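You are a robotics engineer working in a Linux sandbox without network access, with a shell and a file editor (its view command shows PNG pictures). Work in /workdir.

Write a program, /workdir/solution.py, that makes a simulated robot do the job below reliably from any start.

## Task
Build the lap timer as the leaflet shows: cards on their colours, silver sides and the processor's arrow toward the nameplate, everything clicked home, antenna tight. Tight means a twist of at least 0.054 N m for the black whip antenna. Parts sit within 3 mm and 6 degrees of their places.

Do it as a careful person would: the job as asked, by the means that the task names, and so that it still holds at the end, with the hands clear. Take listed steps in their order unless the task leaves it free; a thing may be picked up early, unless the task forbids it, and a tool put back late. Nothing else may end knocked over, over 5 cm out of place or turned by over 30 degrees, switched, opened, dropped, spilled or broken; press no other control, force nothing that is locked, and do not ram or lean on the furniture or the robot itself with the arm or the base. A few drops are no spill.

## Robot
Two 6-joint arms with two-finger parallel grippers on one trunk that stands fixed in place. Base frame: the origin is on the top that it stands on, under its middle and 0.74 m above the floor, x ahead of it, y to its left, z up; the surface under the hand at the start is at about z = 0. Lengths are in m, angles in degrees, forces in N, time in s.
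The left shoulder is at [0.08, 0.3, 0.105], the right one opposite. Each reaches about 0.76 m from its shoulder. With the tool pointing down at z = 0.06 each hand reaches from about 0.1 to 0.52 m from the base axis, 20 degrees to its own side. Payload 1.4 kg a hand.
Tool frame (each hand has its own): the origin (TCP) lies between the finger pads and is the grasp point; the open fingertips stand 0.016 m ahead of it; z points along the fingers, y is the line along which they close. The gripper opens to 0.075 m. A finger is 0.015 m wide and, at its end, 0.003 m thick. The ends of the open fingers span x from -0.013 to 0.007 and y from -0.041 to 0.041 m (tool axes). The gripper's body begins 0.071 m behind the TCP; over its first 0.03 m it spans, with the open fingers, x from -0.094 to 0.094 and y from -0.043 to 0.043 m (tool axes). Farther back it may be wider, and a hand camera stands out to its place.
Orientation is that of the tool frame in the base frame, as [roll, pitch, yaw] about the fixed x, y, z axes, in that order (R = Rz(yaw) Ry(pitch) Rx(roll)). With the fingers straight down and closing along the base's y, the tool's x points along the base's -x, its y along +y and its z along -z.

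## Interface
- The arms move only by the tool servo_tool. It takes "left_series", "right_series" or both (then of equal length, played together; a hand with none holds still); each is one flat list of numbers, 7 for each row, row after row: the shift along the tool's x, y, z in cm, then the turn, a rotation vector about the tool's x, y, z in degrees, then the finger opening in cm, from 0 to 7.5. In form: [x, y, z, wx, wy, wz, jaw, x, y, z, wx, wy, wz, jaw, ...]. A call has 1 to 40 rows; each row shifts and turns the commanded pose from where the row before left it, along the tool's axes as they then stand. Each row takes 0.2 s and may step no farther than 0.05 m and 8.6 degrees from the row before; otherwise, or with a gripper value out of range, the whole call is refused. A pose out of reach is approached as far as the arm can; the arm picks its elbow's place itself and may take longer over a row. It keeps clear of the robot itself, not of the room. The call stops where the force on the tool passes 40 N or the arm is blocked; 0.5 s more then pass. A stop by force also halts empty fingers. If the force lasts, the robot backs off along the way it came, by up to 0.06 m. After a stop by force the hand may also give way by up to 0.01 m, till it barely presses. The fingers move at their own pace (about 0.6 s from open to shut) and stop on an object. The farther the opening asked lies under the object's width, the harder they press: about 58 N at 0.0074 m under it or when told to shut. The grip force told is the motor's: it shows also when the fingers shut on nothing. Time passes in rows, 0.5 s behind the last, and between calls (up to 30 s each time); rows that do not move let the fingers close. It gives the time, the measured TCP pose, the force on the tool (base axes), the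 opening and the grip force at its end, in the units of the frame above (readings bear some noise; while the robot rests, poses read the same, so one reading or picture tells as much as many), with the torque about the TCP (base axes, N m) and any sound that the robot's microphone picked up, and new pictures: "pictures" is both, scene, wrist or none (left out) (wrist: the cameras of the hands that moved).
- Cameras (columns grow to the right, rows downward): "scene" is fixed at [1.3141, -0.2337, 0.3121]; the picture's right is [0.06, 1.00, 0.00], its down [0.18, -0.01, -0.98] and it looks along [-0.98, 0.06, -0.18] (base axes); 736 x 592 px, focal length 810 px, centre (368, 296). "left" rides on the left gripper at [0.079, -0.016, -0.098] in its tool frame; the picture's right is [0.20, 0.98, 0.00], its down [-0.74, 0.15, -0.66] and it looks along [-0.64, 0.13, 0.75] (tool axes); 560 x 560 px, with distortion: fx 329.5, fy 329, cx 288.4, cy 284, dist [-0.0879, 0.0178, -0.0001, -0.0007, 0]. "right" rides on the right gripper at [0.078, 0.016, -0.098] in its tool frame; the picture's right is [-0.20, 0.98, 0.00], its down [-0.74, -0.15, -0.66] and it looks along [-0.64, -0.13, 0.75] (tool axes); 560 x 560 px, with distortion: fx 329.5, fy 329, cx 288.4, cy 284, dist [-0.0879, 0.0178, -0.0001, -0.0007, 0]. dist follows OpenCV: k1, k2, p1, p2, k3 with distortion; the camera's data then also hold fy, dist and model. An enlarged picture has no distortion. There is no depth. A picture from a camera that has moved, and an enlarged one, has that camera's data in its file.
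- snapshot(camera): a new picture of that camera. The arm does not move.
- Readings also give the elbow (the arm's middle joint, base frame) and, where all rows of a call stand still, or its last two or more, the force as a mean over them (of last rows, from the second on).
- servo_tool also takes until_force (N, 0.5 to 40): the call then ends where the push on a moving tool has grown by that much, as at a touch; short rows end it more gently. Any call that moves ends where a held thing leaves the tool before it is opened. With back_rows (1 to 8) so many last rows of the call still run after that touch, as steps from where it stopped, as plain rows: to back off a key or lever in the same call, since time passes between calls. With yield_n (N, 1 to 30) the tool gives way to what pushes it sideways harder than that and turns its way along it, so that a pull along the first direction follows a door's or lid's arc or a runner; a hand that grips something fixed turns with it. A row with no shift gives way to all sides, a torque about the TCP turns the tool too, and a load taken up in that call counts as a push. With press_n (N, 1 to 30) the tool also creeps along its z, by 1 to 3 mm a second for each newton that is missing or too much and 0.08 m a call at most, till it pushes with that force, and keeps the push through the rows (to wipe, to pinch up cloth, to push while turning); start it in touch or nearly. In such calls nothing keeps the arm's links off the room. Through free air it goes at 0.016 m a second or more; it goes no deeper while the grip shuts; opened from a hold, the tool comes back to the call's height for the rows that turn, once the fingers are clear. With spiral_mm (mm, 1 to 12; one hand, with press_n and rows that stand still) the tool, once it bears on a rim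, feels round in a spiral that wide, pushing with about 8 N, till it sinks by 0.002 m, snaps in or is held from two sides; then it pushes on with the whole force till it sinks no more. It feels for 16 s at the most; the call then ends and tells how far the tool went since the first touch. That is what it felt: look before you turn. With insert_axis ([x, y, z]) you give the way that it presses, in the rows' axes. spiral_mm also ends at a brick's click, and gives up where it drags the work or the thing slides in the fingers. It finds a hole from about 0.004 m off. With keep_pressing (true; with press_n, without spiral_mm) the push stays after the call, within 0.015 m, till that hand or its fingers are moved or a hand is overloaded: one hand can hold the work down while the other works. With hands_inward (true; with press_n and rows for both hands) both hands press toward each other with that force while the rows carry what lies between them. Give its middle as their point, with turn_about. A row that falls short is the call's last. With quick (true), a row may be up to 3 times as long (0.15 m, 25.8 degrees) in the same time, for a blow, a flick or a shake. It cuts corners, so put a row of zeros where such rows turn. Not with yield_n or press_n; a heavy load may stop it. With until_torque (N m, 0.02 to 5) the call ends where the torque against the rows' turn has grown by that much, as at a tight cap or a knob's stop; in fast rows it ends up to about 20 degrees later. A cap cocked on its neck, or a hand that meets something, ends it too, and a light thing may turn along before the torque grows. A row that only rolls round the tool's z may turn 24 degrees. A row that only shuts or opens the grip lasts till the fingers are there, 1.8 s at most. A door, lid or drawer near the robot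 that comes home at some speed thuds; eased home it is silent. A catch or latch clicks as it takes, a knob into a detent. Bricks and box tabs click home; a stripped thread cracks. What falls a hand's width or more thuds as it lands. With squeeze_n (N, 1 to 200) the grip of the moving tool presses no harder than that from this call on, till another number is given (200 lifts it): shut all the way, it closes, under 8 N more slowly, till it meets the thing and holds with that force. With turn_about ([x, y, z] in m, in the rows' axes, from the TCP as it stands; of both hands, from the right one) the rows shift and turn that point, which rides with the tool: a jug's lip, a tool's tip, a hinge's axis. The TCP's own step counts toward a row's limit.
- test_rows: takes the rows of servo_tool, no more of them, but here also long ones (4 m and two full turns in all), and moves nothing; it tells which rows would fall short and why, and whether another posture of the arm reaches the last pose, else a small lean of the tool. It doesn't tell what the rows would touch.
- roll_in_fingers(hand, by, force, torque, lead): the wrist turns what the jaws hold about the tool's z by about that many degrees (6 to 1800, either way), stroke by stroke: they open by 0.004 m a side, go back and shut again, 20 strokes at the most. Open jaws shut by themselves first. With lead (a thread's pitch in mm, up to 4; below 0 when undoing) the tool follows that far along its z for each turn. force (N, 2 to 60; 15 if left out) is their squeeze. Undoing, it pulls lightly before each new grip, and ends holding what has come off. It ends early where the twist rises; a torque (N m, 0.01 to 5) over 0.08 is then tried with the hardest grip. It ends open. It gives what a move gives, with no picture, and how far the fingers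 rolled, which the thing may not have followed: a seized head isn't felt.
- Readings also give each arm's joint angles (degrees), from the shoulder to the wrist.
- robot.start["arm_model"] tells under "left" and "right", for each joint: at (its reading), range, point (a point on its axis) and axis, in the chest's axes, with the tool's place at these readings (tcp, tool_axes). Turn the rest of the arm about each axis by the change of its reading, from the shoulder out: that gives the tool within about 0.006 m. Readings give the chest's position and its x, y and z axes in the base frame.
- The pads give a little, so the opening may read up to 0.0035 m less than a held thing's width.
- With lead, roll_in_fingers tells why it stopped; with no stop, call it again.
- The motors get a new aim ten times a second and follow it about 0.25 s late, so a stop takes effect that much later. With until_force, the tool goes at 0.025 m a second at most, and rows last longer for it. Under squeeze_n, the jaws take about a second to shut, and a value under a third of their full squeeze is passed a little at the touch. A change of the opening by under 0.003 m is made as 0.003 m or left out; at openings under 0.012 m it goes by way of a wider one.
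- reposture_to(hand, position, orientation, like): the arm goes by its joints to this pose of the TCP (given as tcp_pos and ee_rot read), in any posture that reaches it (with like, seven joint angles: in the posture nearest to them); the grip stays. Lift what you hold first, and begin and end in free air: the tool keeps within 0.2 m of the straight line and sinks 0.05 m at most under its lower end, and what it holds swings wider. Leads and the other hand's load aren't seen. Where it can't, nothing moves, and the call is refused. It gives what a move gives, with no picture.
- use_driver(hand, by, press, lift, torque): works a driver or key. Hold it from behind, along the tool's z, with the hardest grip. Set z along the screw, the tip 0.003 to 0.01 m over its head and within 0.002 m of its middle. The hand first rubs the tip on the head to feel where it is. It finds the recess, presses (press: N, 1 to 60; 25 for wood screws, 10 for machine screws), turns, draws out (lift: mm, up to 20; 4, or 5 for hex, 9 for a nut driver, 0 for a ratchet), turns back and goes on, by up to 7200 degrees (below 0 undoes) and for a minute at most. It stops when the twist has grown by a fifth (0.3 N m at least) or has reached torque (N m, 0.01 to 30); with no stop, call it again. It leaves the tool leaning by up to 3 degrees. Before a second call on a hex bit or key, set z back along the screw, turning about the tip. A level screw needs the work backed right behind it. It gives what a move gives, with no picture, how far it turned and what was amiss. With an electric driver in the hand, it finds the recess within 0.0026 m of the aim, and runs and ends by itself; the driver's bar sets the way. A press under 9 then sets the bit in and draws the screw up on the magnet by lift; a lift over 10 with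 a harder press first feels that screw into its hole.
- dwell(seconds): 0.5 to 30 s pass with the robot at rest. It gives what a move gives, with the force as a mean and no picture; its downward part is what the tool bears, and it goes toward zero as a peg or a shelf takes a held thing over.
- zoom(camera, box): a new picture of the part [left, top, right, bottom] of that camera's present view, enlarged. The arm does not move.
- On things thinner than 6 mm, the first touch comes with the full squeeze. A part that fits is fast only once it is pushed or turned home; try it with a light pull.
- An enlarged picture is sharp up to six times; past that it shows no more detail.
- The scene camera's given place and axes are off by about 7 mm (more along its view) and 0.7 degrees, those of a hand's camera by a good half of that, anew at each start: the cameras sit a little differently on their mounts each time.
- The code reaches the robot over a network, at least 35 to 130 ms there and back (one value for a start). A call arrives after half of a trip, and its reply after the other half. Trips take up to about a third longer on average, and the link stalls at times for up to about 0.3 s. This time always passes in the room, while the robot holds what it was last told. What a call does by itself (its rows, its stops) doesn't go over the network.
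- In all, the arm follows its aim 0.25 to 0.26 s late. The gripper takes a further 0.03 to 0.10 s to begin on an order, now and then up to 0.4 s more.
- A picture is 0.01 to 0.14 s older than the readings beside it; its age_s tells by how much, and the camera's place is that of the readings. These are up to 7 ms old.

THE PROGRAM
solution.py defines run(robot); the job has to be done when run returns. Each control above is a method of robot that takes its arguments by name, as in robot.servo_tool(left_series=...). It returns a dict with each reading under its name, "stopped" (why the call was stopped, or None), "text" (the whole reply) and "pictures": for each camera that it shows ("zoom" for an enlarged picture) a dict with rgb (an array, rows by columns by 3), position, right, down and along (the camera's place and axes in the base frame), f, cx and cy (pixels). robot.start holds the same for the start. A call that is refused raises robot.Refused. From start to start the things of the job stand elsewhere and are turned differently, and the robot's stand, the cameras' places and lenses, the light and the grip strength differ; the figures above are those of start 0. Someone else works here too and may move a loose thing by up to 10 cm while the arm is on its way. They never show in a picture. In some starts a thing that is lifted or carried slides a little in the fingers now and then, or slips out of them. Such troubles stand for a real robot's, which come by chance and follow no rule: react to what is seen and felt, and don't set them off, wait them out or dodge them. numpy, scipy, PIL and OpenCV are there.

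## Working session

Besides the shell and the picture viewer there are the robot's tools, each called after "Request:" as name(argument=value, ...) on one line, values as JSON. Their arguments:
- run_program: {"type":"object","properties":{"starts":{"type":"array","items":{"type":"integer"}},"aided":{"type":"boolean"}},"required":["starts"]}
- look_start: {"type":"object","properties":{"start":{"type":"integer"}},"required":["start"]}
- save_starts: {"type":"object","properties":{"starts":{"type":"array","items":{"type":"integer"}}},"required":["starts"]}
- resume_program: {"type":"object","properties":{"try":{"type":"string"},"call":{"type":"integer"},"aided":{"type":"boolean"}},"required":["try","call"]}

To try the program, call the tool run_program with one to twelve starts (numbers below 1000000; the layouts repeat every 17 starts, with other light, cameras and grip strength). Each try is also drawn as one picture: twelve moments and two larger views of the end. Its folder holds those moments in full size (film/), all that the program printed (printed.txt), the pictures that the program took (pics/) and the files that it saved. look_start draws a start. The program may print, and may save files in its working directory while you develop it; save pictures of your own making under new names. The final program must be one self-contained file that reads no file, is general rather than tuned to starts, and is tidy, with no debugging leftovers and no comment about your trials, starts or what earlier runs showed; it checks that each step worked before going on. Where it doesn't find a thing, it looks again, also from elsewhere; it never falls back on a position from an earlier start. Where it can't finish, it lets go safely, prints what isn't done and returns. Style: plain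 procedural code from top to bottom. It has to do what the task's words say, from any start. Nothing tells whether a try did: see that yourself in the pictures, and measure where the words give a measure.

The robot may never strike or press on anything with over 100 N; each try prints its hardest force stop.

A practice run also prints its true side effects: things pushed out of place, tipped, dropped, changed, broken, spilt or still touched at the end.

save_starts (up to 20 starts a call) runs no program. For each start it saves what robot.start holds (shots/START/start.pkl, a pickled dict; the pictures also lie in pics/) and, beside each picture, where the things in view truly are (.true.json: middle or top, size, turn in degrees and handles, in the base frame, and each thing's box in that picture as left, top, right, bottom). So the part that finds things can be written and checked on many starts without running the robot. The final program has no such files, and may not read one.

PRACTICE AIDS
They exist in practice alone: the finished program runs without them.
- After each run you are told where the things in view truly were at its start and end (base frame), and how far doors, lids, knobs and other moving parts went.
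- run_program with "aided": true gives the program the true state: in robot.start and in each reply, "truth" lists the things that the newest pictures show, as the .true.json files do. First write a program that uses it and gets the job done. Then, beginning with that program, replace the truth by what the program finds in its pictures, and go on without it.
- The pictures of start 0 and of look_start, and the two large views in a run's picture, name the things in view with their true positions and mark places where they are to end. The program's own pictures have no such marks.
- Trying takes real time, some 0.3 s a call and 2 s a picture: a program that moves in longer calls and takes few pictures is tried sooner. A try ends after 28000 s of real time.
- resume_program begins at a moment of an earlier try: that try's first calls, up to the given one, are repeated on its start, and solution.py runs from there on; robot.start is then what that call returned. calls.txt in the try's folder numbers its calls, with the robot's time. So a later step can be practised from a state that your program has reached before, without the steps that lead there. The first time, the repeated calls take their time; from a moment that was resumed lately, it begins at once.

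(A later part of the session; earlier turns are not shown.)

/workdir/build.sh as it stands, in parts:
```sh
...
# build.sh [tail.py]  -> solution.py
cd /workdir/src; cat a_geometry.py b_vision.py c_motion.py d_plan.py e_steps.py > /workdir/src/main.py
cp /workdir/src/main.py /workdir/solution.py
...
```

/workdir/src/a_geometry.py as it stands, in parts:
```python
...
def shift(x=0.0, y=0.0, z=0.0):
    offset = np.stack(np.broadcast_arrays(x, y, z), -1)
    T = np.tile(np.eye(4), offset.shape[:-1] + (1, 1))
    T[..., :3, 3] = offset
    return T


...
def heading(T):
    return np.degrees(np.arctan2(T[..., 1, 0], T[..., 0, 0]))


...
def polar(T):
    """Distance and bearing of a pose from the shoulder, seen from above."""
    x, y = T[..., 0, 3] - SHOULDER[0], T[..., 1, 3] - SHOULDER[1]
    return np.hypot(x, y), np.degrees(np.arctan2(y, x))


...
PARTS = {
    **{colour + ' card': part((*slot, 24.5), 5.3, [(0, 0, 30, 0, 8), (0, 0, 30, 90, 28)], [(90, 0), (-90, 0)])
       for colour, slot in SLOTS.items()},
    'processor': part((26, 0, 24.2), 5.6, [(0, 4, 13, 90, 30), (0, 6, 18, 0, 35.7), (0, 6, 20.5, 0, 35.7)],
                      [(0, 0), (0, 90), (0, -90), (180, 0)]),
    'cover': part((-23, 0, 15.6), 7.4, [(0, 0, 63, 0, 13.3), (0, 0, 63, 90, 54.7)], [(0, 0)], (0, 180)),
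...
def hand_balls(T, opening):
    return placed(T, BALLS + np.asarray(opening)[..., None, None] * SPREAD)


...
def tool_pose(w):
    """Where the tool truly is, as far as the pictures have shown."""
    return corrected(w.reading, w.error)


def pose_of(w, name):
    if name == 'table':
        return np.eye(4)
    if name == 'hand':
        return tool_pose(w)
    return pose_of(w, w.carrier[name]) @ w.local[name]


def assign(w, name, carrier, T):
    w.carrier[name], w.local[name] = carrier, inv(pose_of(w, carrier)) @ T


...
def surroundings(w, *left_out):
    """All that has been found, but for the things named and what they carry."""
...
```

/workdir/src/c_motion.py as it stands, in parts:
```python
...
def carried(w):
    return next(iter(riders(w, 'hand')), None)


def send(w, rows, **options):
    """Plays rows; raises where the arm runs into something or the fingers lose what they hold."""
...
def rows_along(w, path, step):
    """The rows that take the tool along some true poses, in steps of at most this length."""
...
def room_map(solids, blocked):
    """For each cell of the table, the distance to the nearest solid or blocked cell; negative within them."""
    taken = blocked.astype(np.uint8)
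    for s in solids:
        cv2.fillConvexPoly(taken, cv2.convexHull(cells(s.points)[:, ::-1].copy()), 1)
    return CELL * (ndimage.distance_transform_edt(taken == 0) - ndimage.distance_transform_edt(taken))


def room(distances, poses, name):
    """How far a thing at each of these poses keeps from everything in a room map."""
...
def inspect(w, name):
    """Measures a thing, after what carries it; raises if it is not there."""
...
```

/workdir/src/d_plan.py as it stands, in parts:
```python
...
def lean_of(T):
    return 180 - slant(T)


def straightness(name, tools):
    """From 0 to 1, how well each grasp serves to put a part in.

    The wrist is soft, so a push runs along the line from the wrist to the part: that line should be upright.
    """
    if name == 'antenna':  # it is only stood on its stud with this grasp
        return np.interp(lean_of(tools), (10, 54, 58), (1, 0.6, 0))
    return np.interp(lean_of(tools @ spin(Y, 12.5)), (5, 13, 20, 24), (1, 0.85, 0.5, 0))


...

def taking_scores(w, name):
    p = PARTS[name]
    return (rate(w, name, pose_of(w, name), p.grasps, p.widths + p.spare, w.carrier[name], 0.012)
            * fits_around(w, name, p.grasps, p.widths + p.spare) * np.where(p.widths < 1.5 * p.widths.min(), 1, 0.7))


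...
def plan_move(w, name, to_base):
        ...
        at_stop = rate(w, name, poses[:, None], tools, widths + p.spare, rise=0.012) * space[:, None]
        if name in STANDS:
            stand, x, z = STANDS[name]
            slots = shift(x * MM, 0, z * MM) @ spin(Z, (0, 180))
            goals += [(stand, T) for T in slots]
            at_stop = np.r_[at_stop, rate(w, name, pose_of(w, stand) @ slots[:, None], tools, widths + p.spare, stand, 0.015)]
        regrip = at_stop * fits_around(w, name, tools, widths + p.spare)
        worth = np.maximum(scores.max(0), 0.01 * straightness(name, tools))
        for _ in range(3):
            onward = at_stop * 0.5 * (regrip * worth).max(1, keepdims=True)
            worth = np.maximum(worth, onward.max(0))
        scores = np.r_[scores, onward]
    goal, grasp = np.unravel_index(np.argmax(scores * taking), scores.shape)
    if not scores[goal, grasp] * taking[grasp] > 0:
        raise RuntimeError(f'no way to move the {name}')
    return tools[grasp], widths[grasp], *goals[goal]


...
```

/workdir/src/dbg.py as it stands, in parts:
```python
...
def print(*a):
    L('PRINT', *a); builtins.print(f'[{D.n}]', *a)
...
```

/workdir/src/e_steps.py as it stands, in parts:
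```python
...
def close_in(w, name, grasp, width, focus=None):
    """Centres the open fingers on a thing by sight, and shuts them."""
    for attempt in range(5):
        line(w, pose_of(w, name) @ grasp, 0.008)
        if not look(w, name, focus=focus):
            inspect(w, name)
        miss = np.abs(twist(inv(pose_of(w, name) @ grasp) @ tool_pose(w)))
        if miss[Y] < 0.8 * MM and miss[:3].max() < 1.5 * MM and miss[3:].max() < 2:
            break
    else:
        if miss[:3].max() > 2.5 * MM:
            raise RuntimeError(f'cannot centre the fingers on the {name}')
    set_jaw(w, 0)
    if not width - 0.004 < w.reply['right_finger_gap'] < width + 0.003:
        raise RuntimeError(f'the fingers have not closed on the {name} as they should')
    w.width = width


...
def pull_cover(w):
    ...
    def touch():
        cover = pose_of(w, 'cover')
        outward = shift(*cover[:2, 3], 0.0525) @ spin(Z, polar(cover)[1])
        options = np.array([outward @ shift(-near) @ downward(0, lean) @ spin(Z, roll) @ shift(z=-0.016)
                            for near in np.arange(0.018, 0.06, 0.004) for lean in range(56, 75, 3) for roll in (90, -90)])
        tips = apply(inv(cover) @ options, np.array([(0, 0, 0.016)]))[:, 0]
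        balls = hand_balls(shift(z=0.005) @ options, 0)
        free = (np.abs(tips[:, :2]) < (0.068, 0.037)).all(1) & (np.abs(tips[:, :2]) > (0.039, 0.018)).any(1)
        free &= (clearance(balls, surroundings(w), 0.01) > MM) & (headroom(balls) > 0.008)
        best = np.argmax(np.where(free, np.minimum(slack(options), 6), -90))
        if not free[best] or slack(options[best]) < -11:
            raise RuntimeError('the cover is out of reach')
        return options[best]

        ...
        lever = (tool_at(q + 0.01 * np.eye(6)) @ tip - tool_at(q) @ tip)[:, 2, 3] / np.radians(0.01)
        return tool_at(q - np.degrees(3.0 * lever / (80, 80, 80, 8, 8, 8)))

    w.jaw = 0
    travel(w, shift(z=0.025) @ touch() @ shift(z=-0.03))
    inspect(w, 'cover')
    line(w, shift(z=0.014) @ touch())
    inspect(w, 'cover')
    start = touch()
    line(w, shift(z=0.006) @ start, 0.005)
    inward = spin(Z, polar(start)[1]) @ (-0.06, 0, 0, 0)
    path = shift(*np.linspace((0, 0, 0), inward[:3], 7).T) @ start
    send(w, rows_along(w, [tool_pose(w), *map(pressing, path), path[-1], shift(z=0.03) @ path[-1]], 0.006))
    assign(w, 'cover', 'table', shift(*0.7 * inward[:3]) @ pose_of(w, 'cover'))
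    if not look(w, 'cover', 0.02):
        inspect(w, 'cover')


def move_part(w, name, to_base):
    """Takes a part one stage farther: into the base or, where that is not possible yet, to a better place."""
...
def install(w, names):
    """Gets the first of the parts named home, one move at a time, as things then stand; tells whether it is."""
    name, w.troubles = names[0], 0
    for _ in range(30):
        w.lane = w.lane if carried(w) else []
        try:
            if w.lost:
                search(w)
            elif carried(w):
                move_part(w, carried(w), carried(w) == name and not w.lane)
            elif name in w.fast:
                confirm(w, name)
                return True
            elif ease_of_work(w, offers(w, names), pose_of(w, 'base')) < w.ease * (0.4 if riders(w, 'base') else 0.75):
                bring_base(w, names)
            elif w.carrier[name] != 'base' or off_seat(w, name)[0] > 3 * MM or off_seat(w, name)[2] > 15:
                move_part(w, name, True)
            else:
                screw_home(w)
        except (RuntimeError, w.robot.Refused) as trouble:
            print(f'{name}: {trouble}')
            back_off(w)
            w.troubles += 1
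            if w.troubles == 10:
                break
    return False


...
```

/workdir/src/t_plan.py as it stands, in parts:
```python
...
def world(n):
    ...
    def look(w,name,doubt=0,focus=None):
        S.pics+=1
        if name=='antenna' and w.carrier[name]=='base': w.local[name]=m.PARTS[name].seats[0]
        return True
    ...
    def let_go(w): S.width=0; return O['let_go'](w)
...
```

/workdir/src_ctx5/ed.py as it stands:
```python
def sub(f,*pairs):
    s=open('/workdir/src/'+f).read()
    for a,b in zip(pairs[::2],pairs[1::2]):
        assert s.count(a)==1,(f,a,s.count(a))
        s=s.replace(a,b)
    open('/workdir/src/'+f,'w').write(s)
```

```bash
cd /workdir/src; cat > /tmp/tc.py <<'EOF'
import sys; sys.path.insert(0,'/workdir/src')
import t_plan as t, main as m, numpy as np
for n in (0,1,2,3,4,5,6,7,8,9,10,11,12,13,15,16):
    w=t.world(n); T=m.pose_of(w,'cover'); r,b=m.polar(T); s=m.taking_scores(w,'cover'); L=m.lean_of(m.PARTS['cover'].grasps)
    d=m.room_map(m.surroundings(w,'cover'),w.blocked)
    P=m.shift(*(np.arange(0,0.16,0.02)[:,None]*-np.array([np.cos(np.radians(b)),np.sin(np.radians(b)),0])).T)@T
    print(n,'r%.0f b%.0f h%.0f'%(r*1000,b,(m.heading(T)-b)%180),'best %.2f steep %.2f'%(s.max(),s[L<55].max()),'room',(m.room(d,P,'cover')*1000).round(), 'proc r%.0f'%(m.polar(m.pose_of(w,'processor'))[0]*1000),'base r%.0f'%(m.polar(m.pose_of(w,'base'))[0]*1000))
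EOF
OMP_NUM_THREADS=1 python3 /tmp/tc.py; (OMP_NUM_THREADS=1 python3 t_plan.py q 0 1 2 3 4 5 6 7 > /tmp/pa.txt 2>&1 &  OMP_NUM_THREADS=1 python3 t_plan.py q 8 9 10 11 12 13 15 16 > /tmp/pb.txt 2>&1; wait); cat /tmp/pa.txt /tmp/pb.txt | cut -c1-520
```

```text
0 r633 b12 h164 best 0.70 steep 0.70 room [ 65.  45.  25.   7. -15. -35. -50. -50.] proc r294 base r466
1 r763 b11 h146 best -0.00 steep 0.00 room [100.  83.  67.  51.  34.  16.   5. -18.] proc r390 base r532
2 r772 b23 h158 best -0.00 steep 0.00 room [ 92.  76.  54.  35.  18.   5. -10. -20.] proc r317 base r508
3 r201 b-47 h143 best 1.00 steep 1.00 room [ 20.  10.  -5. -20. -36. -56. -60. -60.] proc r401 base r239
4 r734 b14 h117 best -0.00 steep 0.00 room [ 74.  57.  39.  22.   5. -14. -25. -36.] proc r508 base r497
5 r726 b20 h25 best -0.00 steep 0.00 room [51. 60. 68. 72. 54. 36. 25.  5.] proc r402 base r472
6 r784 b27 h148 best -0.00 steep 0.00 room [ 92.  98. 100. 107. 113. 106.  92.  71.] proc r520 base r434
7 r445 b12 h39 best 0.95 steep 0.95 room [ 54.  38.  25.  14.   5. -10. -15. -22.] proc r380 base r718
8 r503 b19 h64 best 0.85 steep 0.85 room [ 25.   5. -10. -15. -18. -18. -11. -14.] proc r421 base r555
9 r776 b24 h57 best -0.00 steep 0.00 room [100.  85.  65.  50.  30.  10. -10. -25.] proc r486 base r514
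10 r662 b16 h114 best 0.42 steep 0.29 room [ 85.  78.  66.  45.  25.   5. -15. -20.] proc r458 base r525
11 r257 b-62 h9 best 1.00 steep 1.00 room [ 18.  -5. -22. -42. -39. -39. -35. -34.] proc r365 base r255
12 r728 b16 h47 best -0.00 steep 0.00 room [101.  82.  65.  51.  40.  25.  11. -10.] proc r495 base r552
13 r621 b16 h57 best 0.46 steep 0.46 room [73. 63. 49. 43. 45. 45. 40. 21.] proc r461 base r507
15 r723 b20 h144 best -0.00 steep 0.00 room [ 58.  39.  18.   5. -18. -32. -42. -49.] proc r617 base r466
16 r740 b18 h58 best -0.00 steep 0.00 room [ 89.  73.  51.  30.  10. -10. -15. -25.] proc r388 base r465
0 left [] 6s calls 250 rows 1335 pics 89 slack (3.8, 'grip base')
    slide 16 (485,-108,0 h91 s0 r466)->(345,-308,0 h31 s0 r285) goal (345,-308,0 h31 s0 r285); put yellow card lean-15/15 w8 base; put cover lean-45/45 w13 table(481,-151,0 h157 s0 r447)
1 left [] 5s calls 258 rows 1580 pics 98 slack (4.5, 'grip processor')
    slide 10 (567,-139,0 h69 s0 r532)->(407,-299,0 h84 s0 r347) goal (407,-299,0 h84 s0 r347); put processor lean-30/30 w36 base; pull (767,-158,0 h-23 s0 r721); pull (726,-167,0 h-23 s0 r679); pull (684,-175,0 h-23 s0 r637); put cover lean-53/53 w13 table(478,-116,0 h-11 s0 r457); put cover lean-15/15 w13 base
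2 left [] 4s calls 269 rows 1639 pics 98 slack (3.6, 'grip base')
    slide 20 (556,-188,0 h-95 s0 r508)->(396,-208,0 h100 s0 r348) goal (396,-208,0 h100 s0 r348); pull (732,-14,0 h-179 s0 r730); pull (694,-31,0 h-179 s0 r688); pull (655,-47,0 h-179 s0 r646); put cover lean-52/52 w13 table(582,-234,0 h119 s0 r526); put cover lean-22/22 w55 base
3 left [] 26s calls 221 rows 1272 pics 83 slack (6.0, 'put antenna')
    slide 4 (277,-200,0 h-179 s0 r239)->(317,-180,0 h166 s0 r284) goal (317,-180,0 h166 s0 r284); put log stick lean-23/23 w9 base; put antenna lean-53/53 w10 base
4 left [] 7s calls 256 rows 1608 pics 95 slack (4.1, 'grip cover')
    slide 14 (552,-232,0 h-110 s0 r497)->(372,-312,0 h-170 s0 r312) goal (372,-312,0 h-170 s0 r312); put red card lean-7/7 w28 base; put blue card lean-8/8 w28 base; put yellow card lean-8/8 w28 base; put green card lean-8/8 w28 base; put processor lean-15/15 w30 base; pull (733,-138,0 h-49 s0 r692); pull (692,-148,0 h-49 s0 r650); put cover lean-52/52 w55 table(541,-199,0 h-75 s0 r492); put cover lean-15/15 w55 base
5 left [] 10s calls 262 rows 1404 pics 95 slack (3.5, 'put antenna')
    slide 17 (475,-76,0 h76 s0 r472)->(335,-296,0 h16 s0 r275) goal (335,-296,0 h16 s0 r275); put yellow card lean-7/7 w28 base; pull (701,-62,0 h-135 s0 r684); pull (661,-76,0 h-135 s0 r642); put cover lean-52/52 w13 table(453,-112,0 h134 s0 r435)
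6 left [] 6s calls 265 rows 1542 pics 101 slack (3.1, 'grip base')
    slide 11 (451,-111,0 h-47 s0 r434)->(371,-251,0 h-92 s0 r315) goal (371,-251,0 h-92 s0 r315); put processor lean-15/15 w36 base; pull (722,36,0 h175 s0 r742); pull (684,17,0 h175 s0 r700); pull (647,-2,0 h175 s0 r658); pull (609,-21,0 h175 s0 r616); put cover lean-45/45 w13 table(423,-36,0 h154 s0 r449); put cover lean-15/15 w13 base
7 left [] 6s calls 256 rows 1429 pics 89 slack (4.5, 'put antenna')
    put cover lean-15/15 w13 table(206,100,0 h-79 s0 r425); slide 22 (745,-85,0 h45 s0 r718)->(365,-325,0 h45 s0 r306) goal (365,-325,0 h45 s0 r306); put processor lean-15/15 w30 base
8 left [] 10s calls 274 rows 1447 pics 95 slack (4.1, 'put antenna')
    put processor lean0/0 w30 table(230,127,0 h71 s0 r460); put cover lean-30/30 w55 table(255,202,0 h151 s0 r538); slide 22 (494,46,0 h-5 s0 r555)->(354,-294,0 h40 s0 r294) goal (354,-294,0 h40 s0 r294); put yellow card lean-8/8 w28 base; put processor lean-15/15 w36 base; put cover lean-30/30 w55 base
9 left [] 7s calls 271 rows 1690 pics 101 slack (4.9, 'grip cover')
    slide 18 (506,-45,0 h180 s0 r514)->(406,-265,0 h90 s0 r348) goal (406,-265,0 h90 s0 r348); put processor lean-15/15 w36 base; pull (730,1,0 h-99 s0 r734); pull (691,-16,0 h-99 s0 r692); pull (653,-34,0 h-99 s0 r650); pull (615,-51,0 h-99 s0 r608); put cover lean-45/45 w55 table(398,-45,0 h-28 s0 r424)
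10 left [] 13s calls 280 rows 1646 pics 95 slack (3.5, 'grip cover')
    put processor lean0/0 w36 table(160,-88,0 h128 s0 r234); slide 27 (467,31,0 h10 s0 r525)->(367,-249,0 h-140 s0 r311) goal (367,-249,0 h-140 s0 r311); put red card lean-8/8 w28 base; put blue card lean-7/7 w28 base; put yellow card lean-8/8 w28 base; put green card lean-8/8 w28 base; put cover lean-60/60 w55 table(397,32,0 h-8 s0 r473); put cover lean-15/15 w13 base
11 left [] 2s calls 204 rows 1089 pics 79 slack (6.5, 'put antenna')
    put log stick lean-23/23 w9 base; put antenna lean-45/45 w10 base
12 left [] 5s calls 259 rows 1604 pics 98 slack (3.4, 'grip antenna')
    slide 10 (539,-25,0 h88 s0 r552)->(379,-205,0 h88 s0 r333) goal (379,-205,0 h88 s0 r333); put processor lean-15/15 w36 base; pull (719,-110,0 h63 s0 r686); pull (678,-121,0 h63 s0 r644); pull (638,-133,0 h63 s0 r602); put cover lean-53/53 w13 table(296,-0,0 h-1 s0 r382)
13 left [] 8s calls 270 rows 1349 pics 93 slack (3.2, 'put antenna')
    slide 29 (457,16,0 h-174 s0 r507)->(457,-4,0 h51 s0 r495) goal (237,-104,0 h6 s0 r264); slide 18 (457,-4,0 h51 s0 r495)->(237,-104,0 h6 s0 r264) goal (237,-104,0 h6 s0 r264); put processor lean-15/15 w30 base; put cover lean-53/53 w55 table(497,-274,0 h43 s0 r438)
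15 left [] 7s calls 270 rows 1485 pics 101 slack (3.2, 'grip cover')
    slide 9 (499,-143,0 h45 s0 r466)->(359,-303,0 h45 s0 r299) goal (359,-303,0 h45 s0 r299); put processor lean-45/45 w36 table(230,138,0 h12 s0 r470); pull (700,-66,0 h164 s0 r681); pull (660,-81,0 h164 s0 r639); put cover lean-52/52 w13 table(465,-129,0 h164 s0 r440)
16 left [] 6s calls 259 rows 1454 pics 98 slack (3.5, 'put antenna')
    slide 12 (518,-217,0 h7 s0 r465)->(338,-297,0 h37 s0 r278) goal (338,-297,0 h37 s0 r278); pull (723,-82,0 h-104 s0 r698); pull (683,-95,0 h-104 s0 r656); pull (643,-108,0 h-104 s0 r614); put cover lean-45/45 w55 table(515,-137,0 h-44 s0 r483); put cover lean-23/23 w13 base
```

```bash
cd /workdir/src; cat > /tmp/e2.py <<'EOF'
from ed import sub
sub('d_plan.py', "(5, 13, 20, 24), (1, 0.85, 0.5, 0))", "(5, 13, 20, 23), (1, 0.85, 0.3, 0))",
"np.where(p.widths < 1.5 * p.widths.min(), 1, 0.7))", "np.where(p.widths == p.widths.min(), 1, 0.7))",
'''def taking_scores(w, name):
''','''def taking_scores(w, name):
    """How well each grasp takes a part from where it is; one across its narrow side holds it truest."""
''')
sub('e_steps.py',
'''    if not look(w, 'cover', 0.02):
        inspect(w, 'cover')
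''','''    if not look(w, 'cover', 0.02):
        inspect(w, 'cover')
    if polar(pose_of(w, 'cover'))[0] > out - 0.01:
        raise RuntimeError('the cover has not come nearer')
''',
'''    start = touch()
''','''    start, out = touch(), polar(pose_of(w, 'cover'))[0]
''',
"balls = hand_balls(shift(z=0.005) @ options, 0)", "balls = hand_balls(shift(z=0.007) @ options, 0)",
"carried(w) == name and not w.lane)", "carried(w) == name and not w.lane and w.troubles % 3 < 2)",
'''            if w.troubles == 10:
                break
''','''            if w.troubles == 12:
                break
            if w.troubles % 4 == 0 and w.carrier[name] == 'table':
                w.lost.add(name)
''',
'''    for _ in range(3):
        try:
            if carried(w):
                move_part(w, carried(w), False)
''','''    for attempt in range(5):
        try:
            if carried(w) and attempt < 2:
                move_part(w, carried(w), False)
            elif carried(w):
                send(w, rows_along(w, [tool_pose(w), shift(z=-tool_pose(w)[2, 3]) @ tool_pose(w)], 0.005), until_force=8)
                assign(w, carried(w), 'table', pose_of(w, carried(w)))
                let_go(w)
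''',
"for _ in range(30):\n        w.lane", "for _ in range(40):\n        w.lane")
EOF
PYTHONPATH=. python3 /tmp/e2.py; ../build.sh dbg.py; (OMP_NUM_THREADS=1 python3 t_plan.py q 0 1 2 3 4 5 6 7 > /tmp/pa.txt 2>&1 &  OMP_NUM_THREADS=1 python3 t_plan.py q 8 9 10 11 12 13 15 16 > /tmp/pb.txt 2>&1; wait); cat /tmp/pa.txt /tmp/pb.txt | sed -E 's/pull \([^)]*\)/P/g; s/slide [0-9]+ \([^)]*\)->\([^)]*\) goal/S/g; s/table\([^)]*\)/table/g; s/put //g' | cut -c1-300
```

```text
1600 /workdir/solution.py
0 left [] 7s calls 250 rows 1335 pics 89 slack (3.8, 'grip base')
    S (345,-308,0 h31 s0 r285); yellow card lean-15/15 w8 base; cover lean-45/45 w13 table
1 left [] 5s calls 259 rows 1575 pics 98 slack (3.2, 'grip processor')
    S (407,-299,0 h84 s0 r347); processor lean-22/22 w36 base; P; P; P; cover lean-53/53 w13 table; cover lean-15/15 w13 base
2 left [] 5s calls 269 rows 1639 pics 98 slack (3.6, 'grip base')
    S (396,-208,0 h100 s0 r348); P; P; P; cover lean-52/52 w13 table; cover lean-22/22 w55 base
3 left [] 29s calls 221 rows 1272 pics 83 slack (6.0, 'antenna')
    S (317,-180,0 h166 s0 r284); log stick lean-23/23 w9 base; antenna lean-53/53 w10 base
4 left [] 6s calls 256 rows 1608 pics 95 slack (4.1, 'grip cover')
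    S (372,-312,0 h-170 s0 r312); red card lean-7/7 w28 base; blue card lean-8/8 w28 base; yellow card lean-8/8 w28 base; green card lean-8/8 w28 base; processor lean-15/15 w30 base; P; P; cover lean-52/52 w55 table; cover lean-15/15 w55 base
5 left [] 9s calls 262 rows 1404 pics 95 slack (3.5, 'antenna')
    S (335,-296,0 h16 s0 r275); yellow card lean-7/7 w28 base; P; P; cover lean-52/52 w13 table
6 left [] 5s calls 265 rows 1542 pics 101 slack (3.1, 'grip base')
    S (371,-251,0 h-92 s0 r315); processor lean-15/15 w36 base; P; P; P; P; cover lean-45/45 w13 table; cover lean-15/15 w13 base
7 left [] 5s calls 256 rows 1429 pics 89 slack (4.5, 'antenna')
    cover lean-15/15 w13 table; S (365,-325,0 h45 s0 r306); processor lean-15/15 w30 base
8 left [] 12s calls 274 rows 1447 pics 95 slack (4.1, 'antenna')
    processor lean0/0 w30 table; cover lean-30/30 w55 table; S (354,-294,0 h40 s0 r294); yellow card lean-8/8 w28 base; processor lean-15/15 w36 base; cover lean-30/30 w55 base
9 left [] 8s calls 271 rows 1681 pics 101 slack (4.9, 'grip cover')
    S (406,-265,0 h90 s0 r348); processor lean-15/15 w36 base; P; P; P; P; cover lean-45/45 w55 table
10 left [] 12s calls 283 rows 1626 pics 95 slack (3.5, 'grip cover')
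    processor lean-8/8 w30 table; S (367,-249,0 h-140 s0 r311); red card lean-7/7 w28 base; blue card lean-7/7 w28 base; yellow card lean-8/8 w28 base; green card lean-7/7 w28 base; processor lean-15/15 w30 base; cover lean-60/60 w55 table; cover lean-15/15 w13 base
11 left [] 2s calls 204 rows 1089 pics 79 slack (6.5, 'antenna')
    log stick lean-23/23 w9 base; antenna lean-45/45 w10 base
12 left [] 4s calls 259 rows 1611 pics 98 slack (3.4, 'grip antenna')
    S (379,-205,0 h88 s0 r333); processor lean-15/15 w30 base; P; P; P; cover lean-52/52 w13 table
13 left [] 8s calls 270 rows 1349 pics 93 slack (3.2, 'antenna')
    S (237,-104,0 h6 s0 r264); S (237,-104,0 h6 s0 r264); processor lean-15/15 w30 base; cover lean-53/53 w55 table
15 left [] 7s calls 270 rows 1485 pics 101 slack (3.2, 'grip cover')
    S (359,-303,0 h45 s0 r299); processor lean-45/45 w36 table; P; P; cover lean-52/52 w13 table
16 left [] 6s calls 259 rows 1454 pics 98 slack (3.5, 'antenna')
    S (338,-297,0 h37 s0 r278); P; P; P; cover lean-45/45 w55 table; cover lean-23/23 w13 base
```

Request:
run_program(starts=[7,8,9,10,11,12,13,15,16], aided=true)

```text
start 7: the program ran to its end; ended at 792 s after 623 calls; force stops 0; side effects: none; picture: runs/027_start7/film.png
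truly, at the start (base frame, m): timer base middle [0.745, -0.085, 0.015], turned 45.0 degrees; red receiver card middle [0.271, -0.148, 0.025], turned -14.0 degrees; blue receiver card middle [0.368, -0.172, 0.025], turned -14.0 degrees; green receiver card middle [0.319, -0.16, 0.025], turned -14.0 degrees; yellow receiver card middle [0.222, -0.136, 0.025], turned -14.0 degrees; purple processor board middle [0.114, 0.076, 0.01], turned 76.0 degrees; clear cover middle [0.496, -0.211, 0.035], turned -129.0 degrees; orange log stick middle [0.295, -0.025, 0.03], turned 12.0 degrees; black whip antenna middle [0.233, -0.039, 0.059], turned 102.0 degrees; leaflet middle [0.507, 0.192, 0.133], turned 9.0 degrees; receiver stand middle [0.295, -0.154, 0.007], turned -14.0 degrees; small parts stand middle [0.3, -0.024, 0.009], turned 12.0 degrees
truly, at the end (base frame, m): timer base middle [0.367, -0.291, 0.015], turned 77.0 degrees; red receiver card middle [0.332, -0.354, 0.042], turned 76.0 degrees; blue receiver card middle [0.343, -0.31, 0.042], turned 76.0 degrees; green receiver card middle [0.369, -0.363, 0.042], turned 76.0 degrees; yellow receiver card middle [0.38, -0.318, 0.042], turned 76.0 degrees; purple processor board middle [0.373, -0.265, 0.034], turned 77.0 degrees; clear cover middle [0.361, -0.313, 0.051], turned -103.0 degrees; orange log stick middle [0.411, -0.217, 0.04], turned 77.0 degrees; black whip antenna middle [0.362, -0.206, 0.072], turned 169.0 degrees; leaflet middle [0.507, 0.192, 0.133], turned 9.0 degrees; receiver stand middle [0.296, -0.148, 0.007], turned -10.0 degrees; small parts stand middle [0.3, -0.024, 0.009], turned 12.0 degrees
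[151] red card: cannot centre the fingers on the cover
[159] red card: the base is not where it was
[228] The red card is home.
[269] The blue card is home.
[311] The yellow card is home.
[356] The green card is home.
[405] The processor is home.
[448] The cover is home.
[493] The log stick is home.
[620] The antenna is home.
[623] The lap timer is built.
calls 623 cpu 89

start 8: the program ran to its end; ended at 802 s after 656 calls; force stops 0; side effects: none; picture: runs/027_start8/film.png
truly, at the start (base frame, m): timer base middle [0.494, 0.046, 0.015], turned -5.0 degrees; red receiver card middle [0.256, -0.198, 0.025], turned 27.0 degrees; blue receiver card middle [0.345, -0.152, 0.025], turned 27.0 degrees; green receiver card middle [0.301, -0.175, 0.025], turned 27.0 degrees; yellow receiver card middle [0.212, -0.222, 0.025], turned 27.0 degrees; purple processor board middle [0.442, -0.124, 0.01], turned 20.0 degrees; clear cover middle [0.534, -0.133, 0.035], turned 83.0 degrees; orange log stick middle [0.252, -0.022, 0.03], turned 4.0 degrees; black whip antenna middle [0.19, -0.026, 0.059], turned 94.0 degrees; receiver stand middle [0.278, -0.187, 0.007], turned 27.0 degrees; hex driver middle [0.126, 0.48, 0.009], turned -179.0 degrees; hex driver middle [0.126, 0.52, 0.009], turned 180.0 degrees; leaflet middle [0.576, 0.24, 0.133], turned 1.0 degrees; small parts stand middle [0.257, -0.021, 0.009], turned 4.0 degrees
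truly, at the end (base frame, m): timer base middle [0.412, -0.324, 0.015], turned 83.0 degrees; red receiver card middle [0.385, -0.391, 0.043], turned 83.0 degrees; blue receiver card middle [0.39, -0.345, 0.042], turned 84.0 degrees; green receiver card middle [0.423, -0.396, 0.042], turned 83.0 degrees; yellow receiver card middle [0.428, -0.35, 0.042], turned 83.0 degrees; purple processor board middle [0.415, -0.298, 0.034], turned 83.0 degrees; clear cover middle [0.409, -0.346, 0.051], turned -96.0 degrees; orange log stick middle [0.447, -0.246, 0.04], turned 83.0 degrees; black whip antenna middle [0.397, -0.24, 0.072], turned 173.0 degrees; hex driver middle [0.126, 0.48, 0.009], turned -179.0 degrees; hex driver middle [0.126, 0.52, 0.009], turned 180.0 degrees; receiver stand middle [0.277, -0.185, 0.007], turned 28.0 degrees; leaflet middle [0.576, 0.24, 0.133], turned 1.0 degrees; small parts stand middle [0.257, -0.021, 0.009], turned 4.0 degrees
truly, parts that move: electric screwdriver chuck turns from 0 (shut) to 360 (open) degrees: -0 at the start, -0 to -0 on the way, -0 at the end
[108] red card: the base is not where it was
[144] red card: cannot centre the fingers on the base
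[224] red card: cannot line the red card up
[252] The red card is home.
[300] The blue card is home.
[344] The yellow card is home.
[390] The green card is home.
[429] The processor is home.
[474] The cover is home.
[515] The log stick is home.
[653] The antenna is home.
[656] The lap timer is built.
calls 656 cpu 101

start 9: the program ran to its end; ended at 732 s after 574 calls; force stops 0; side effects: none; picture: runs/027_start9/film.png
truly, at the start (base frame, m): timer base middle [0.506, -0.045, 0.015], turned 180.0 degrees; red receiver card middle [0.211, -0.153, 0.025], turned 18.0 degrees; blue receiver card middle [0.306, -0.122, 0.025], turned 18.0 degrees; green receiver card middle [0.258, -0.137, 0.025], turned 18.0 degrees; yellow receiver card middle [0.163, -0.169, 0.025], turned 18.0 degrees; purple processor board middle [0.365, 0.079, 0.01], turned 0.0 degrees; clear cover middle [0.768, 0.018, 0.035], turned -99.0 degrees; orange log stick middle [0.181, 0.017, 0.03], turned -6.0 degrees; black whip antenna middle [0.118, 0.023, 0.059], turned 84.0 degrees; receiver stand middle [0.235, -0.145, 0.007], turned 18.0 degrees; leaflet middle [0.549, 0.289, 0.133], turned 6.0 degrees; small parts stand middle [0.186, 0.016, 0.009], turned -6.0 degrees
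truly, at the end (base frame, m): timer base middle [0.38, -0.268, 0.015], turned 83.0 degrees; red receiver card middle [0.353, -0.336, 0.042], turned 83.0 degrees; blue receiver card middle [0.359, -0.29, 0.042], turned 82.0 degrees; green receiver card middle [0.391, -0.341, 0.042], turned 83.0 degrees; yellow receiver card middle [0.396, -0.295, 0.042], turned 83.0 degrees; purple processor board middle [0.383, -0.243, 0.034], turned 83.0 degrees; clear cover middle [0.378, -0.291, 0.051], turned -97.0 degrees; orange log stick middle [0.415, -0.191, 0.04], turned 83.0 degrees; black whip antenna middle [0.366, -0.185, 0.072], turned -93.0 degrees; leaflet middle [0.549, 0.289, 0.133], turned 6.0 degrees; receiver stand middle [0.233, -0.146, 0.007], turned 18.0 degrees; small parts stand middle [0.186, 0.016, 0.009], turned -6.0 degrees
truly, parts that move: electric screwdriver chuck turns from 0 (shut) to 360 (open) degrees: -0 at the start, -0 to -0 on the way, -0 at the end
[122] The red card is home.
[159] The blue card is home.
[203] The yellow card is home.
[238] The green card is home.
[254] processor: cannot centre the fingers on the processor
[302] The processor is home.
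[312] cover: the cover is out of reach
[315] cover: the cover is out of reach
[318] cover: the cover is out of reach
[321] cover: the cover is out of reach
[417] The cover is home.
[456] The log stick is home.
[571] The antenna is home.
[574] The lap timer is built.
calls 574 cpu 75

start 10: the program ran to its end; ended at 327 s after 298 calls; force stops 0; side effects: none; picture: runs/027_start10/film.png
truly, at the start (base frame, m): timer base middle [0.467, 0.031, 0.015], turned 10.0 degrees; red receiver card middle [0.301, -0.133, 0.025], turned 30.0 degrees; blue receiver card middle [0.388, -0.083, 0.025], turned 30.0 degrees; green receiver card middle [0.344, -0.108, 0.025], turned 30.0 degrees; yellow receiver card middle [0.258, -0.158, 0.025], turned 30.0 degrees; purple processor board middle [0.482, -0.122, 0.01], turned -83.0 degrees; clear cover middle [0.695, -0.113, 0.035], turned -50.0 degrees; orange log stick middle [0.203, 0.082, 0.03], turned 36.0 degrees; black whip antenna middle [0.152, 0.045, 0.059], turned 126.0 degrees; receiver stand middle [0.323, -0.12, 0.007], turned 30.0 degrees; leaflet middle [0.586, 0.27, 0.133], turned 11.0 degrees; small parts stand middle [0.207, 0.085, 0.009], turned 36.0 degrees
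truly, at the end (base frame, m): timer base middle [0.441, 0.036, 0.015], turned -6.0 degrees; red receiver card middle [0.301, -0.133, 0.025], turned 30.0 degrees; blue receiver card middle [0.388, -0.083, 0.025], turned 30.0 degrees; green receiver card middle [0.344, -0.108, 0.025], turned 30.0 degrees; yellow receiver card middle [0.258, -0.158, 0.025], turned 30.0 degrees; purple processor board middle [0.238, -0.051, 0.01], turned -54.0 degrees; clear cover middle [0.695, -0.113, 0.035], turned -50.0 degrees; orange log stick middle [0.203, 0.082, 0.03], turned 36.0 degrees; black whip antenna middle [0.152, 0.045, 0.059], turned 126.0 degrees; leaflet middle [0.586, 0.27, 0.133], turned 11.0 degrees; receiver stand middle [0.323, -0.12, 0.007], turned 30.0 degrees; small parts stand middle [0.207, 0.085, 0.009], turned 36.0 degrees
truly, parts that move: electric screwdriver chuck turns from 0 (shut) to 360 (open) degrees: -0 at the start, -0 to -0 on the way, -0 at the end
[61] red card: cannot centre the fingers on the base
[79] red card: cannot centre the fingers on the base
[97] red card: cannot centre the fingers on the base
[142] red card: cannot centre the fingers on the base
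[165] red card: the fingers have lost their hold
[172] red card: the base is not where it was
[197] red card: cannot centre the fingers on the base
[216] red card: cannot centre the fingers on the base
[235] red card: cannot centre the fingers on the base
[254] red card: cannot centre the fingers on the base
[273] red card: cannot centre the fingers on the base
[292] red card: cannot centre the fingers on the base
[298] Not done: red card, blue card, yellow card, green card, processor, cover, log stick, antenna
calls 298 cpu 74

start 11: the program ran to its end; ended at 347 s after 330 calls; force stops 0; side effects: none; picture: runs/027_start11/film.png
truly, at the start (base frame, m): timer base middle [0.288, -0.185, 0.015], turned -114.0 degrees; red receiver card middle [0.103, 0.069, 0.025], turned -82.0 degrees; blue receiver card middle [0.116, -0.03, 0.025], turned -82.0 degrees; green receiver card middle [0.109, 0.02, 0.025], turned -82.0 degrees; yellow receiver card middle [0.096, 0.119, 0.025], turned -82.0 degrees; purple processor board middle [0.291, -0.017, 0.01], turned -161.0 degrees; clear cover middle [0.181, -0.527, 0.035], turned -53.0 degrees; orange log stick middle [0.35, 0.126, 0.03], turned -84.0 degrees; black whip antenna middle [0.343, 0.189, 0.059], turned 6.0 degrees; leaflet middle [0.546, -0.197, 0.133], turned -83.0 degrees; small parts stand middle [0.35, 0.121, 0.009], turned -84.0 degrees; receiver stand middle [0.106, 0.045, 0.007], turned -82.0 degrees; wire reel middle [0.63, -0.62, 0.013], turned -10.0 degrees
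truly, at the end (base frame, m): timer base middle [0.289, -0.185, 0.015], turned -114.0 degrees; red receiver card middle [0.335, -0.129, 0.042], turned -114.0 degrees; blue receiver card middle [0.316, -0.17, 0.042], turned -115.0 degrees; green receiver card middle [0.3, -0.113, 0.043], turned -114.0 degrees; yellow receiver card middle [0.282, -0.155, 0.042], turned -115.0 degrees; purple processor board middle [0.278, -0.208, 0.034], turned -114.0 degrees; clear cover middle [0.298, -0.164, 0.051], turned 65.0 degrees; orange log stick middle [0.35, 0.126, 0.03], turned -84.0 degrees; black whip antenna middle [0.343, 0.189, 0.059], turned 6.0 degrees; small parts stand middle [0.35, 0.121, 0.009], turned -84.0 degrees; leaflet middle [0.546, -0.197, 0.133], turned -83.0 degrees; receiver stand middle [0.106, 0.044, 0.007], turned -82.0 degrees
[98] The red card is home.
[139] The blue card is home.
[178] The yellow card is home.
[214] The green card is home.
[232] processor: cannot centre the fingers on the processor
[276] The processor is home.
[281] cover: the cover is not where it was
[325] The cover is home.
[325] log stick: no way to move the log stick
[328] log stick: no way to move the log stick
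[328] log stick: no way to move the log stick
[328] log stick: no way to move the log stick
[328] log stick: no way to move the log stick
[328] log stick: no way to move the log stick
[328] log stick: no way to move the log stick
[328] log stick: no way to move the log stick
[328] log stick: no way to move the log stick
[328] log stick: no way to move the log stick
[328] log stick: no way to move the log stick
[328] log stick: no way to move the log stick
[330] Not done: log stick, antenna
calls 330 cpu 47

start 12: the program ran to its end; ended at 916 s after 724 calls; force stops 0; side effects: none; picture: runs/027_start12/film.png
truly, at the start (base frame, m): timer base middle [0.539, -0.025, 0.015], turned 88.0 degrees; red receiver card middle [0.171, -0.101, 0.025], turned -9.0 degrees; blue receiver card middle [0.269, -0.117, 0.025], turned -9.0 degrees; green receiver card middle [0.22, -0.109, 0.025], turned -9.0 degrees; yellow receiver card middle [0.121, -0.093, 0.025], turned -9.0 degrees; purple processor board middle [0.378, 0.079, 0.01], turned 75.0 degrees; clear cover middle [0.759, -0.098, 0.035], turned 63.0 degrees; orange log stick middle [0.195, 0.123, 0.03], turned 1.0 degrees; black whip antenna middle [0.132, 0.122, 0.059], turned 91.0 degrees; leaflet middle [0.558, 0.278, 0.133], turned 7.0 degrees; small parts stand middle [0.2, 0.123, 0.009], turned 1.0 degrees; receiver stand middle [0.195, -0.105, 0.007], turned -9.0 degrees
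truly, at the end (base frame, m): timer base middle [0.398, -0.246, 0.015], turned 88.0 degrees; red receiver card middle [0.376, -0.316, 0.042], turned 87.0 degrees; blue receiver card middle [0.378, -0.27, 0.042], turned 87.0 degrees; green receiver card middle [0.414, -0.317, 0.042], turned 88.0 degrees; yellow receiver card middle [0.416, -0.271, 0.042], turned 88.0 degrees; purple processor board middle [0.399, -0.22, 0.034], turned 88.0 degrees; clear cover middle [0.397, -0.269, 0.051], turned -92.0 degrees; orange log stick middle [0.426, -0.167, 0.04], turned 87.0 degrees; black whip antenna middle [0.377, -0.165, 0.072], turned 180.0 degrees; leaflet middle [0.558, 0.278, 0.133], turned 7.0 degrees; small parts stand middle [0.2, 0.124, 0.009], turned 1.0 degrees; receiver stand middle [0.194, -0.107, 0.007], turned -9.0 degrees
truly, parts that move: electric screwdriver chuck turns from 0 (shut) to 360 (open) degrees: -0 at the start, -0 to -0 on the way, -0 at the end
[63] red card: cannot centre the fingers on the base
[134] The red card is home.
[172] The blue card is home.
[211] The yellow card is home.
[260] The green card is home.
[307] The processor is home.
[368] cover: cannot centre the fingers on the cover
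[387] cover: cannot centre the fingers on the cover
[436] cover: cannot centre the fingers on the cover
[476] cover: the cover has not clicked
[500] cover: cannot line the cover up
[549] The cover is home.
[595] The log stick is home.
[721] The antenna is home.
[724] The lap timer is built.
calls 724 cpu 100

start 13: the program ran to its end; ended at 702 s after 568 calls; force stops 0; side effects: none; picture: runs/027_start13/film.png
truly, at the start (base frame, m): timer base middle [0.457, 0.016, 0.015], turned -174.0 degrees; red receiver card middle [0.327, -0.203, 0.025], turned 17.0 degrees; blue receiver card middle [0.422, -0.173, 0.025], turned 17.0 degrees; green receiver card middle [0.375, -0.188, 0.025], turned 17.0 degrees; yellow receiver card middle [0.279, -0.218, 0.025], turned 17.0 degrees; purple processor board middle [0.25, 0.12, 0.01], turned -89.0 degrees; clear cover middle [0.658, -0.132, 0.035], turned 73.0 degrees; orange log stick middle [0.209, 0.024, 0.03], turned 1.0 degrees; black whip antenna middle [0.146, 0.023, 0.059], turned 91.0 degrees; receiver stand middle [0.351, -0.196, 0.007], turned 17.0 degrees; leaflet middle [0.574, 0.224, 0.133], turned -8.0 degrees; small parts stand middle [0.214, 0.024, 0.009], turned 1.0 degrees
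truly, at the end (base frame, m): timer base middle [0.293, -0.131, 0.015], turned -155.0 degrees; red receiver card middle [0.365, -0.118, 0.043], turned -155.0 degrees; blue receiver card middle [0.323, -0.138, 0.042], turned -154.0 degrees; green receiver card middle [0.349, -0.084, 0.042], turned -155.0 degrees; yellow receiver card middle [0.307, -0.103, 0.043], turned -155.0 degrees; purple processor board middle [0.27, -0.142, 0.034], turned -154.0 degrees; clear cover middle [0.314, -0.121, 0.051], turned -155.0 degrees; orange log stick middle [0.209, -0.142, 0.04], turned -154.0 degrees; black whip antenna middle [0.231, -0.187, 0.072], turned -63.0 degrees; receiver stand middle [0.35, -0.196, 0.007], turned 18.0 degrees; leaflet middle [0.574, 0.224, 0.133], turned -8.0 degrees; small parts stand middle [0.214, 0.024, 0.009], turned 1.0 degrees
truly, parts that move: electric screwdriver chuck turns from 0 (shut) to 360 (open) degrees: -0 at the start, -0 to -0 on the way, -0 at the end
[127] The red card is home.
[172] The blue card is home.
[221] The yellow card is home.
[263] The green card is home.
[279] processor: cannot centre the fingers on the processor
[297] processor: cannot centre the fingers on the processor
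[340] The processor is home.
[406] The cover is home.
[450] The log stick is home.
[565] The antenna is home.
[568] The lap timer is built.
calls 568 cpu 77

start 15: the program ran to its end; ended at 728 s after 577 calls; force stops 0; side effects: none; picture: runs/027_start15/film.png
truly, at the start (base frame, m): timer base middle [0.499, -0.143, 0.015], turned 45.0 degrees; red receiver card middle [0.214, -0.163, 0.025], turned 8.0 degrees; blue receiver card middle [0.313, -0.149, 0.025], turned 8.0 degrees; green receiver card middle [0.264, -0.156, 0.025], turned 8.0 degrees; yellow receiver card middle [0.165, -0.17, 0.025], turned 8.0 degrees; purple processor board middle [0.59, 0.015, 0.01], turned 3.0 degrees; clear cover middle [0.739, -0.052, 0.035], turned 164.0 degrees; orange log stick middle [0.266, -0.033, 0.03], turned -6.0 degrees; black whip antenna middle [0.203, -0.027, 0.059], turned 84.0 degrees; leaflet middle [0.554, 0.173, 0.133], turned 1.0 degrees; receiver stand middle [0.239, -0.16, 0.007], turned 8.0 degrees; small parts stand middle [0.271, -0.034, 0.009], turned -6.0 degrees
truly, at the end (base frame, m): timer base middle [0.336, -0.258, 0.015], turned 46.0 degrees; red receiver card middle [0.274, -0.296, 0.042], turned 46.0 degrees; blue receiver card middle [0.306, -0.262, 0.042], turned 46.0 degrees; green receiver card middle [0.302, -0.322, 0.042], turned 46.0 degrees; yellow receiver card middle [0.334, -0.289, 0.042], turned 46.0 degrees; purple processor board middle [0.354, -0.24, 0.034], turned 46.0 degrees; clear cover middle [0.32, -0.275, 0.051], turned -134.0 degrees; orange log stick middle [0.411, -0.218, 0.04], turned 47.0 degrees; black whip antenna middle [0.375, -0.183, 0.072], turned 141.0 degrees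; leaflet middle [0.554, 0.173, 0.133], turned 1.0 degrees; receiver stand middle [0.238, -0.16, 0.007], turned 9.0 degrees; small parts stand middle [0.27, -0.035, 0.009], turned -6.0 degrees
[109] The red card is home.
[147] The blue card is home.
[192] The yellow card is home.
[230] The green card is home.
[298] The processor is home.
[386] The cover is home.
[432] log stick: the log stick has not clicked
[454] The log stick is home.
[574] The antenna is home.
[577] The lap timer is built.
calls 577 cpu 72

start 16: the program ran to its end; ended at 799 s after 666 calls; force stops 0; side effects: none; picture: runs/027_start16/film.png
truly, at the start (base frame, m): timer base middle [0.518, -0.217, 0.015], turned 7.0 degrees; red receiver card middle [0.225, -0.151, 0.025], turned -2.0 degrees; blue receiver card middle [0.325, -0.155, 0.025], turned -2.0 degrees; green receiver card middle [0.275, -0.153, 0.025], turned -2.0 degrees; yellow receiver card middle [0.175, -0.149, 0.025], turned -2.0 degrees; purple processor board middle [0.346, -0.041, 0.016], turned -170.0 degrees; clear cover middle [0.763, -0.069, 0.035], turned -104.0 degrees; orange log stick middle [0.243, -0.006, 0.03], turned 0.0 degrees; black whip antenna middle [0.18, -0.006, 0.059], turned 90.0 degrees; leaflet middle [0.548, 0.2, 0.133], turned 17.0 degrees; receiver stand middle [0.25, -0.152, 0.007], turned -2.0 degrees; small parts stand middle [0.248, -0.006, 0.009], turned 0.0 degrees
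truly, at the end (base frame, m): timer base middle [0.355, -0.313, 0.015], turned 38.0 degrees; red receiver card middle [0.289, -0.341, 0.042], turned 38.0 degrees; blue receiver card middle [0.324, -0.313, 0.042], turned 38.0 degrees; green receiver card middle [0.312, -0.372, 0.042], turned 38.0 degrees; yellow receiver card middle [0.348, -0.343, 0.042], turned 37.0 degrees; purple processor board middle [0.375, -0.297, 0.034], turned 38.0 degrees; clear cover middle [0.337, -0.327, 0.051], turned -142.0 degrees; orange log stick middle [0.435, -0.283, 0.04], turned 38.0 degrees; black whip antenna middle [0.404, -0.244, 0.072], turned 127.0 degrees; leaflet middle [0.548, 0.2, 0.133], turned 17.0 degrees; receiver stand middle [0.248, -0.149, 0.007], turned -2.0 degrees; small parts stand middle [0.248, -0.003, 0.009], turned 0.0 degrees
[113] The red card is home.
[164] The blue card is home.
[210] The yellow card is home.
[253] The green card is home.
[300] The processor is home.
[306] cover: the cover is not where it was
[354] cover: the cover has not come nearer
[365] cover: the cover has not come nearer
[393] cover: cannot centre the fingers on the cover
[478] The cover is home.
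[529] The log stick is home.
[663] The antenna is home.
[666] The lap timer is built.
calls 666 cpu 84
```

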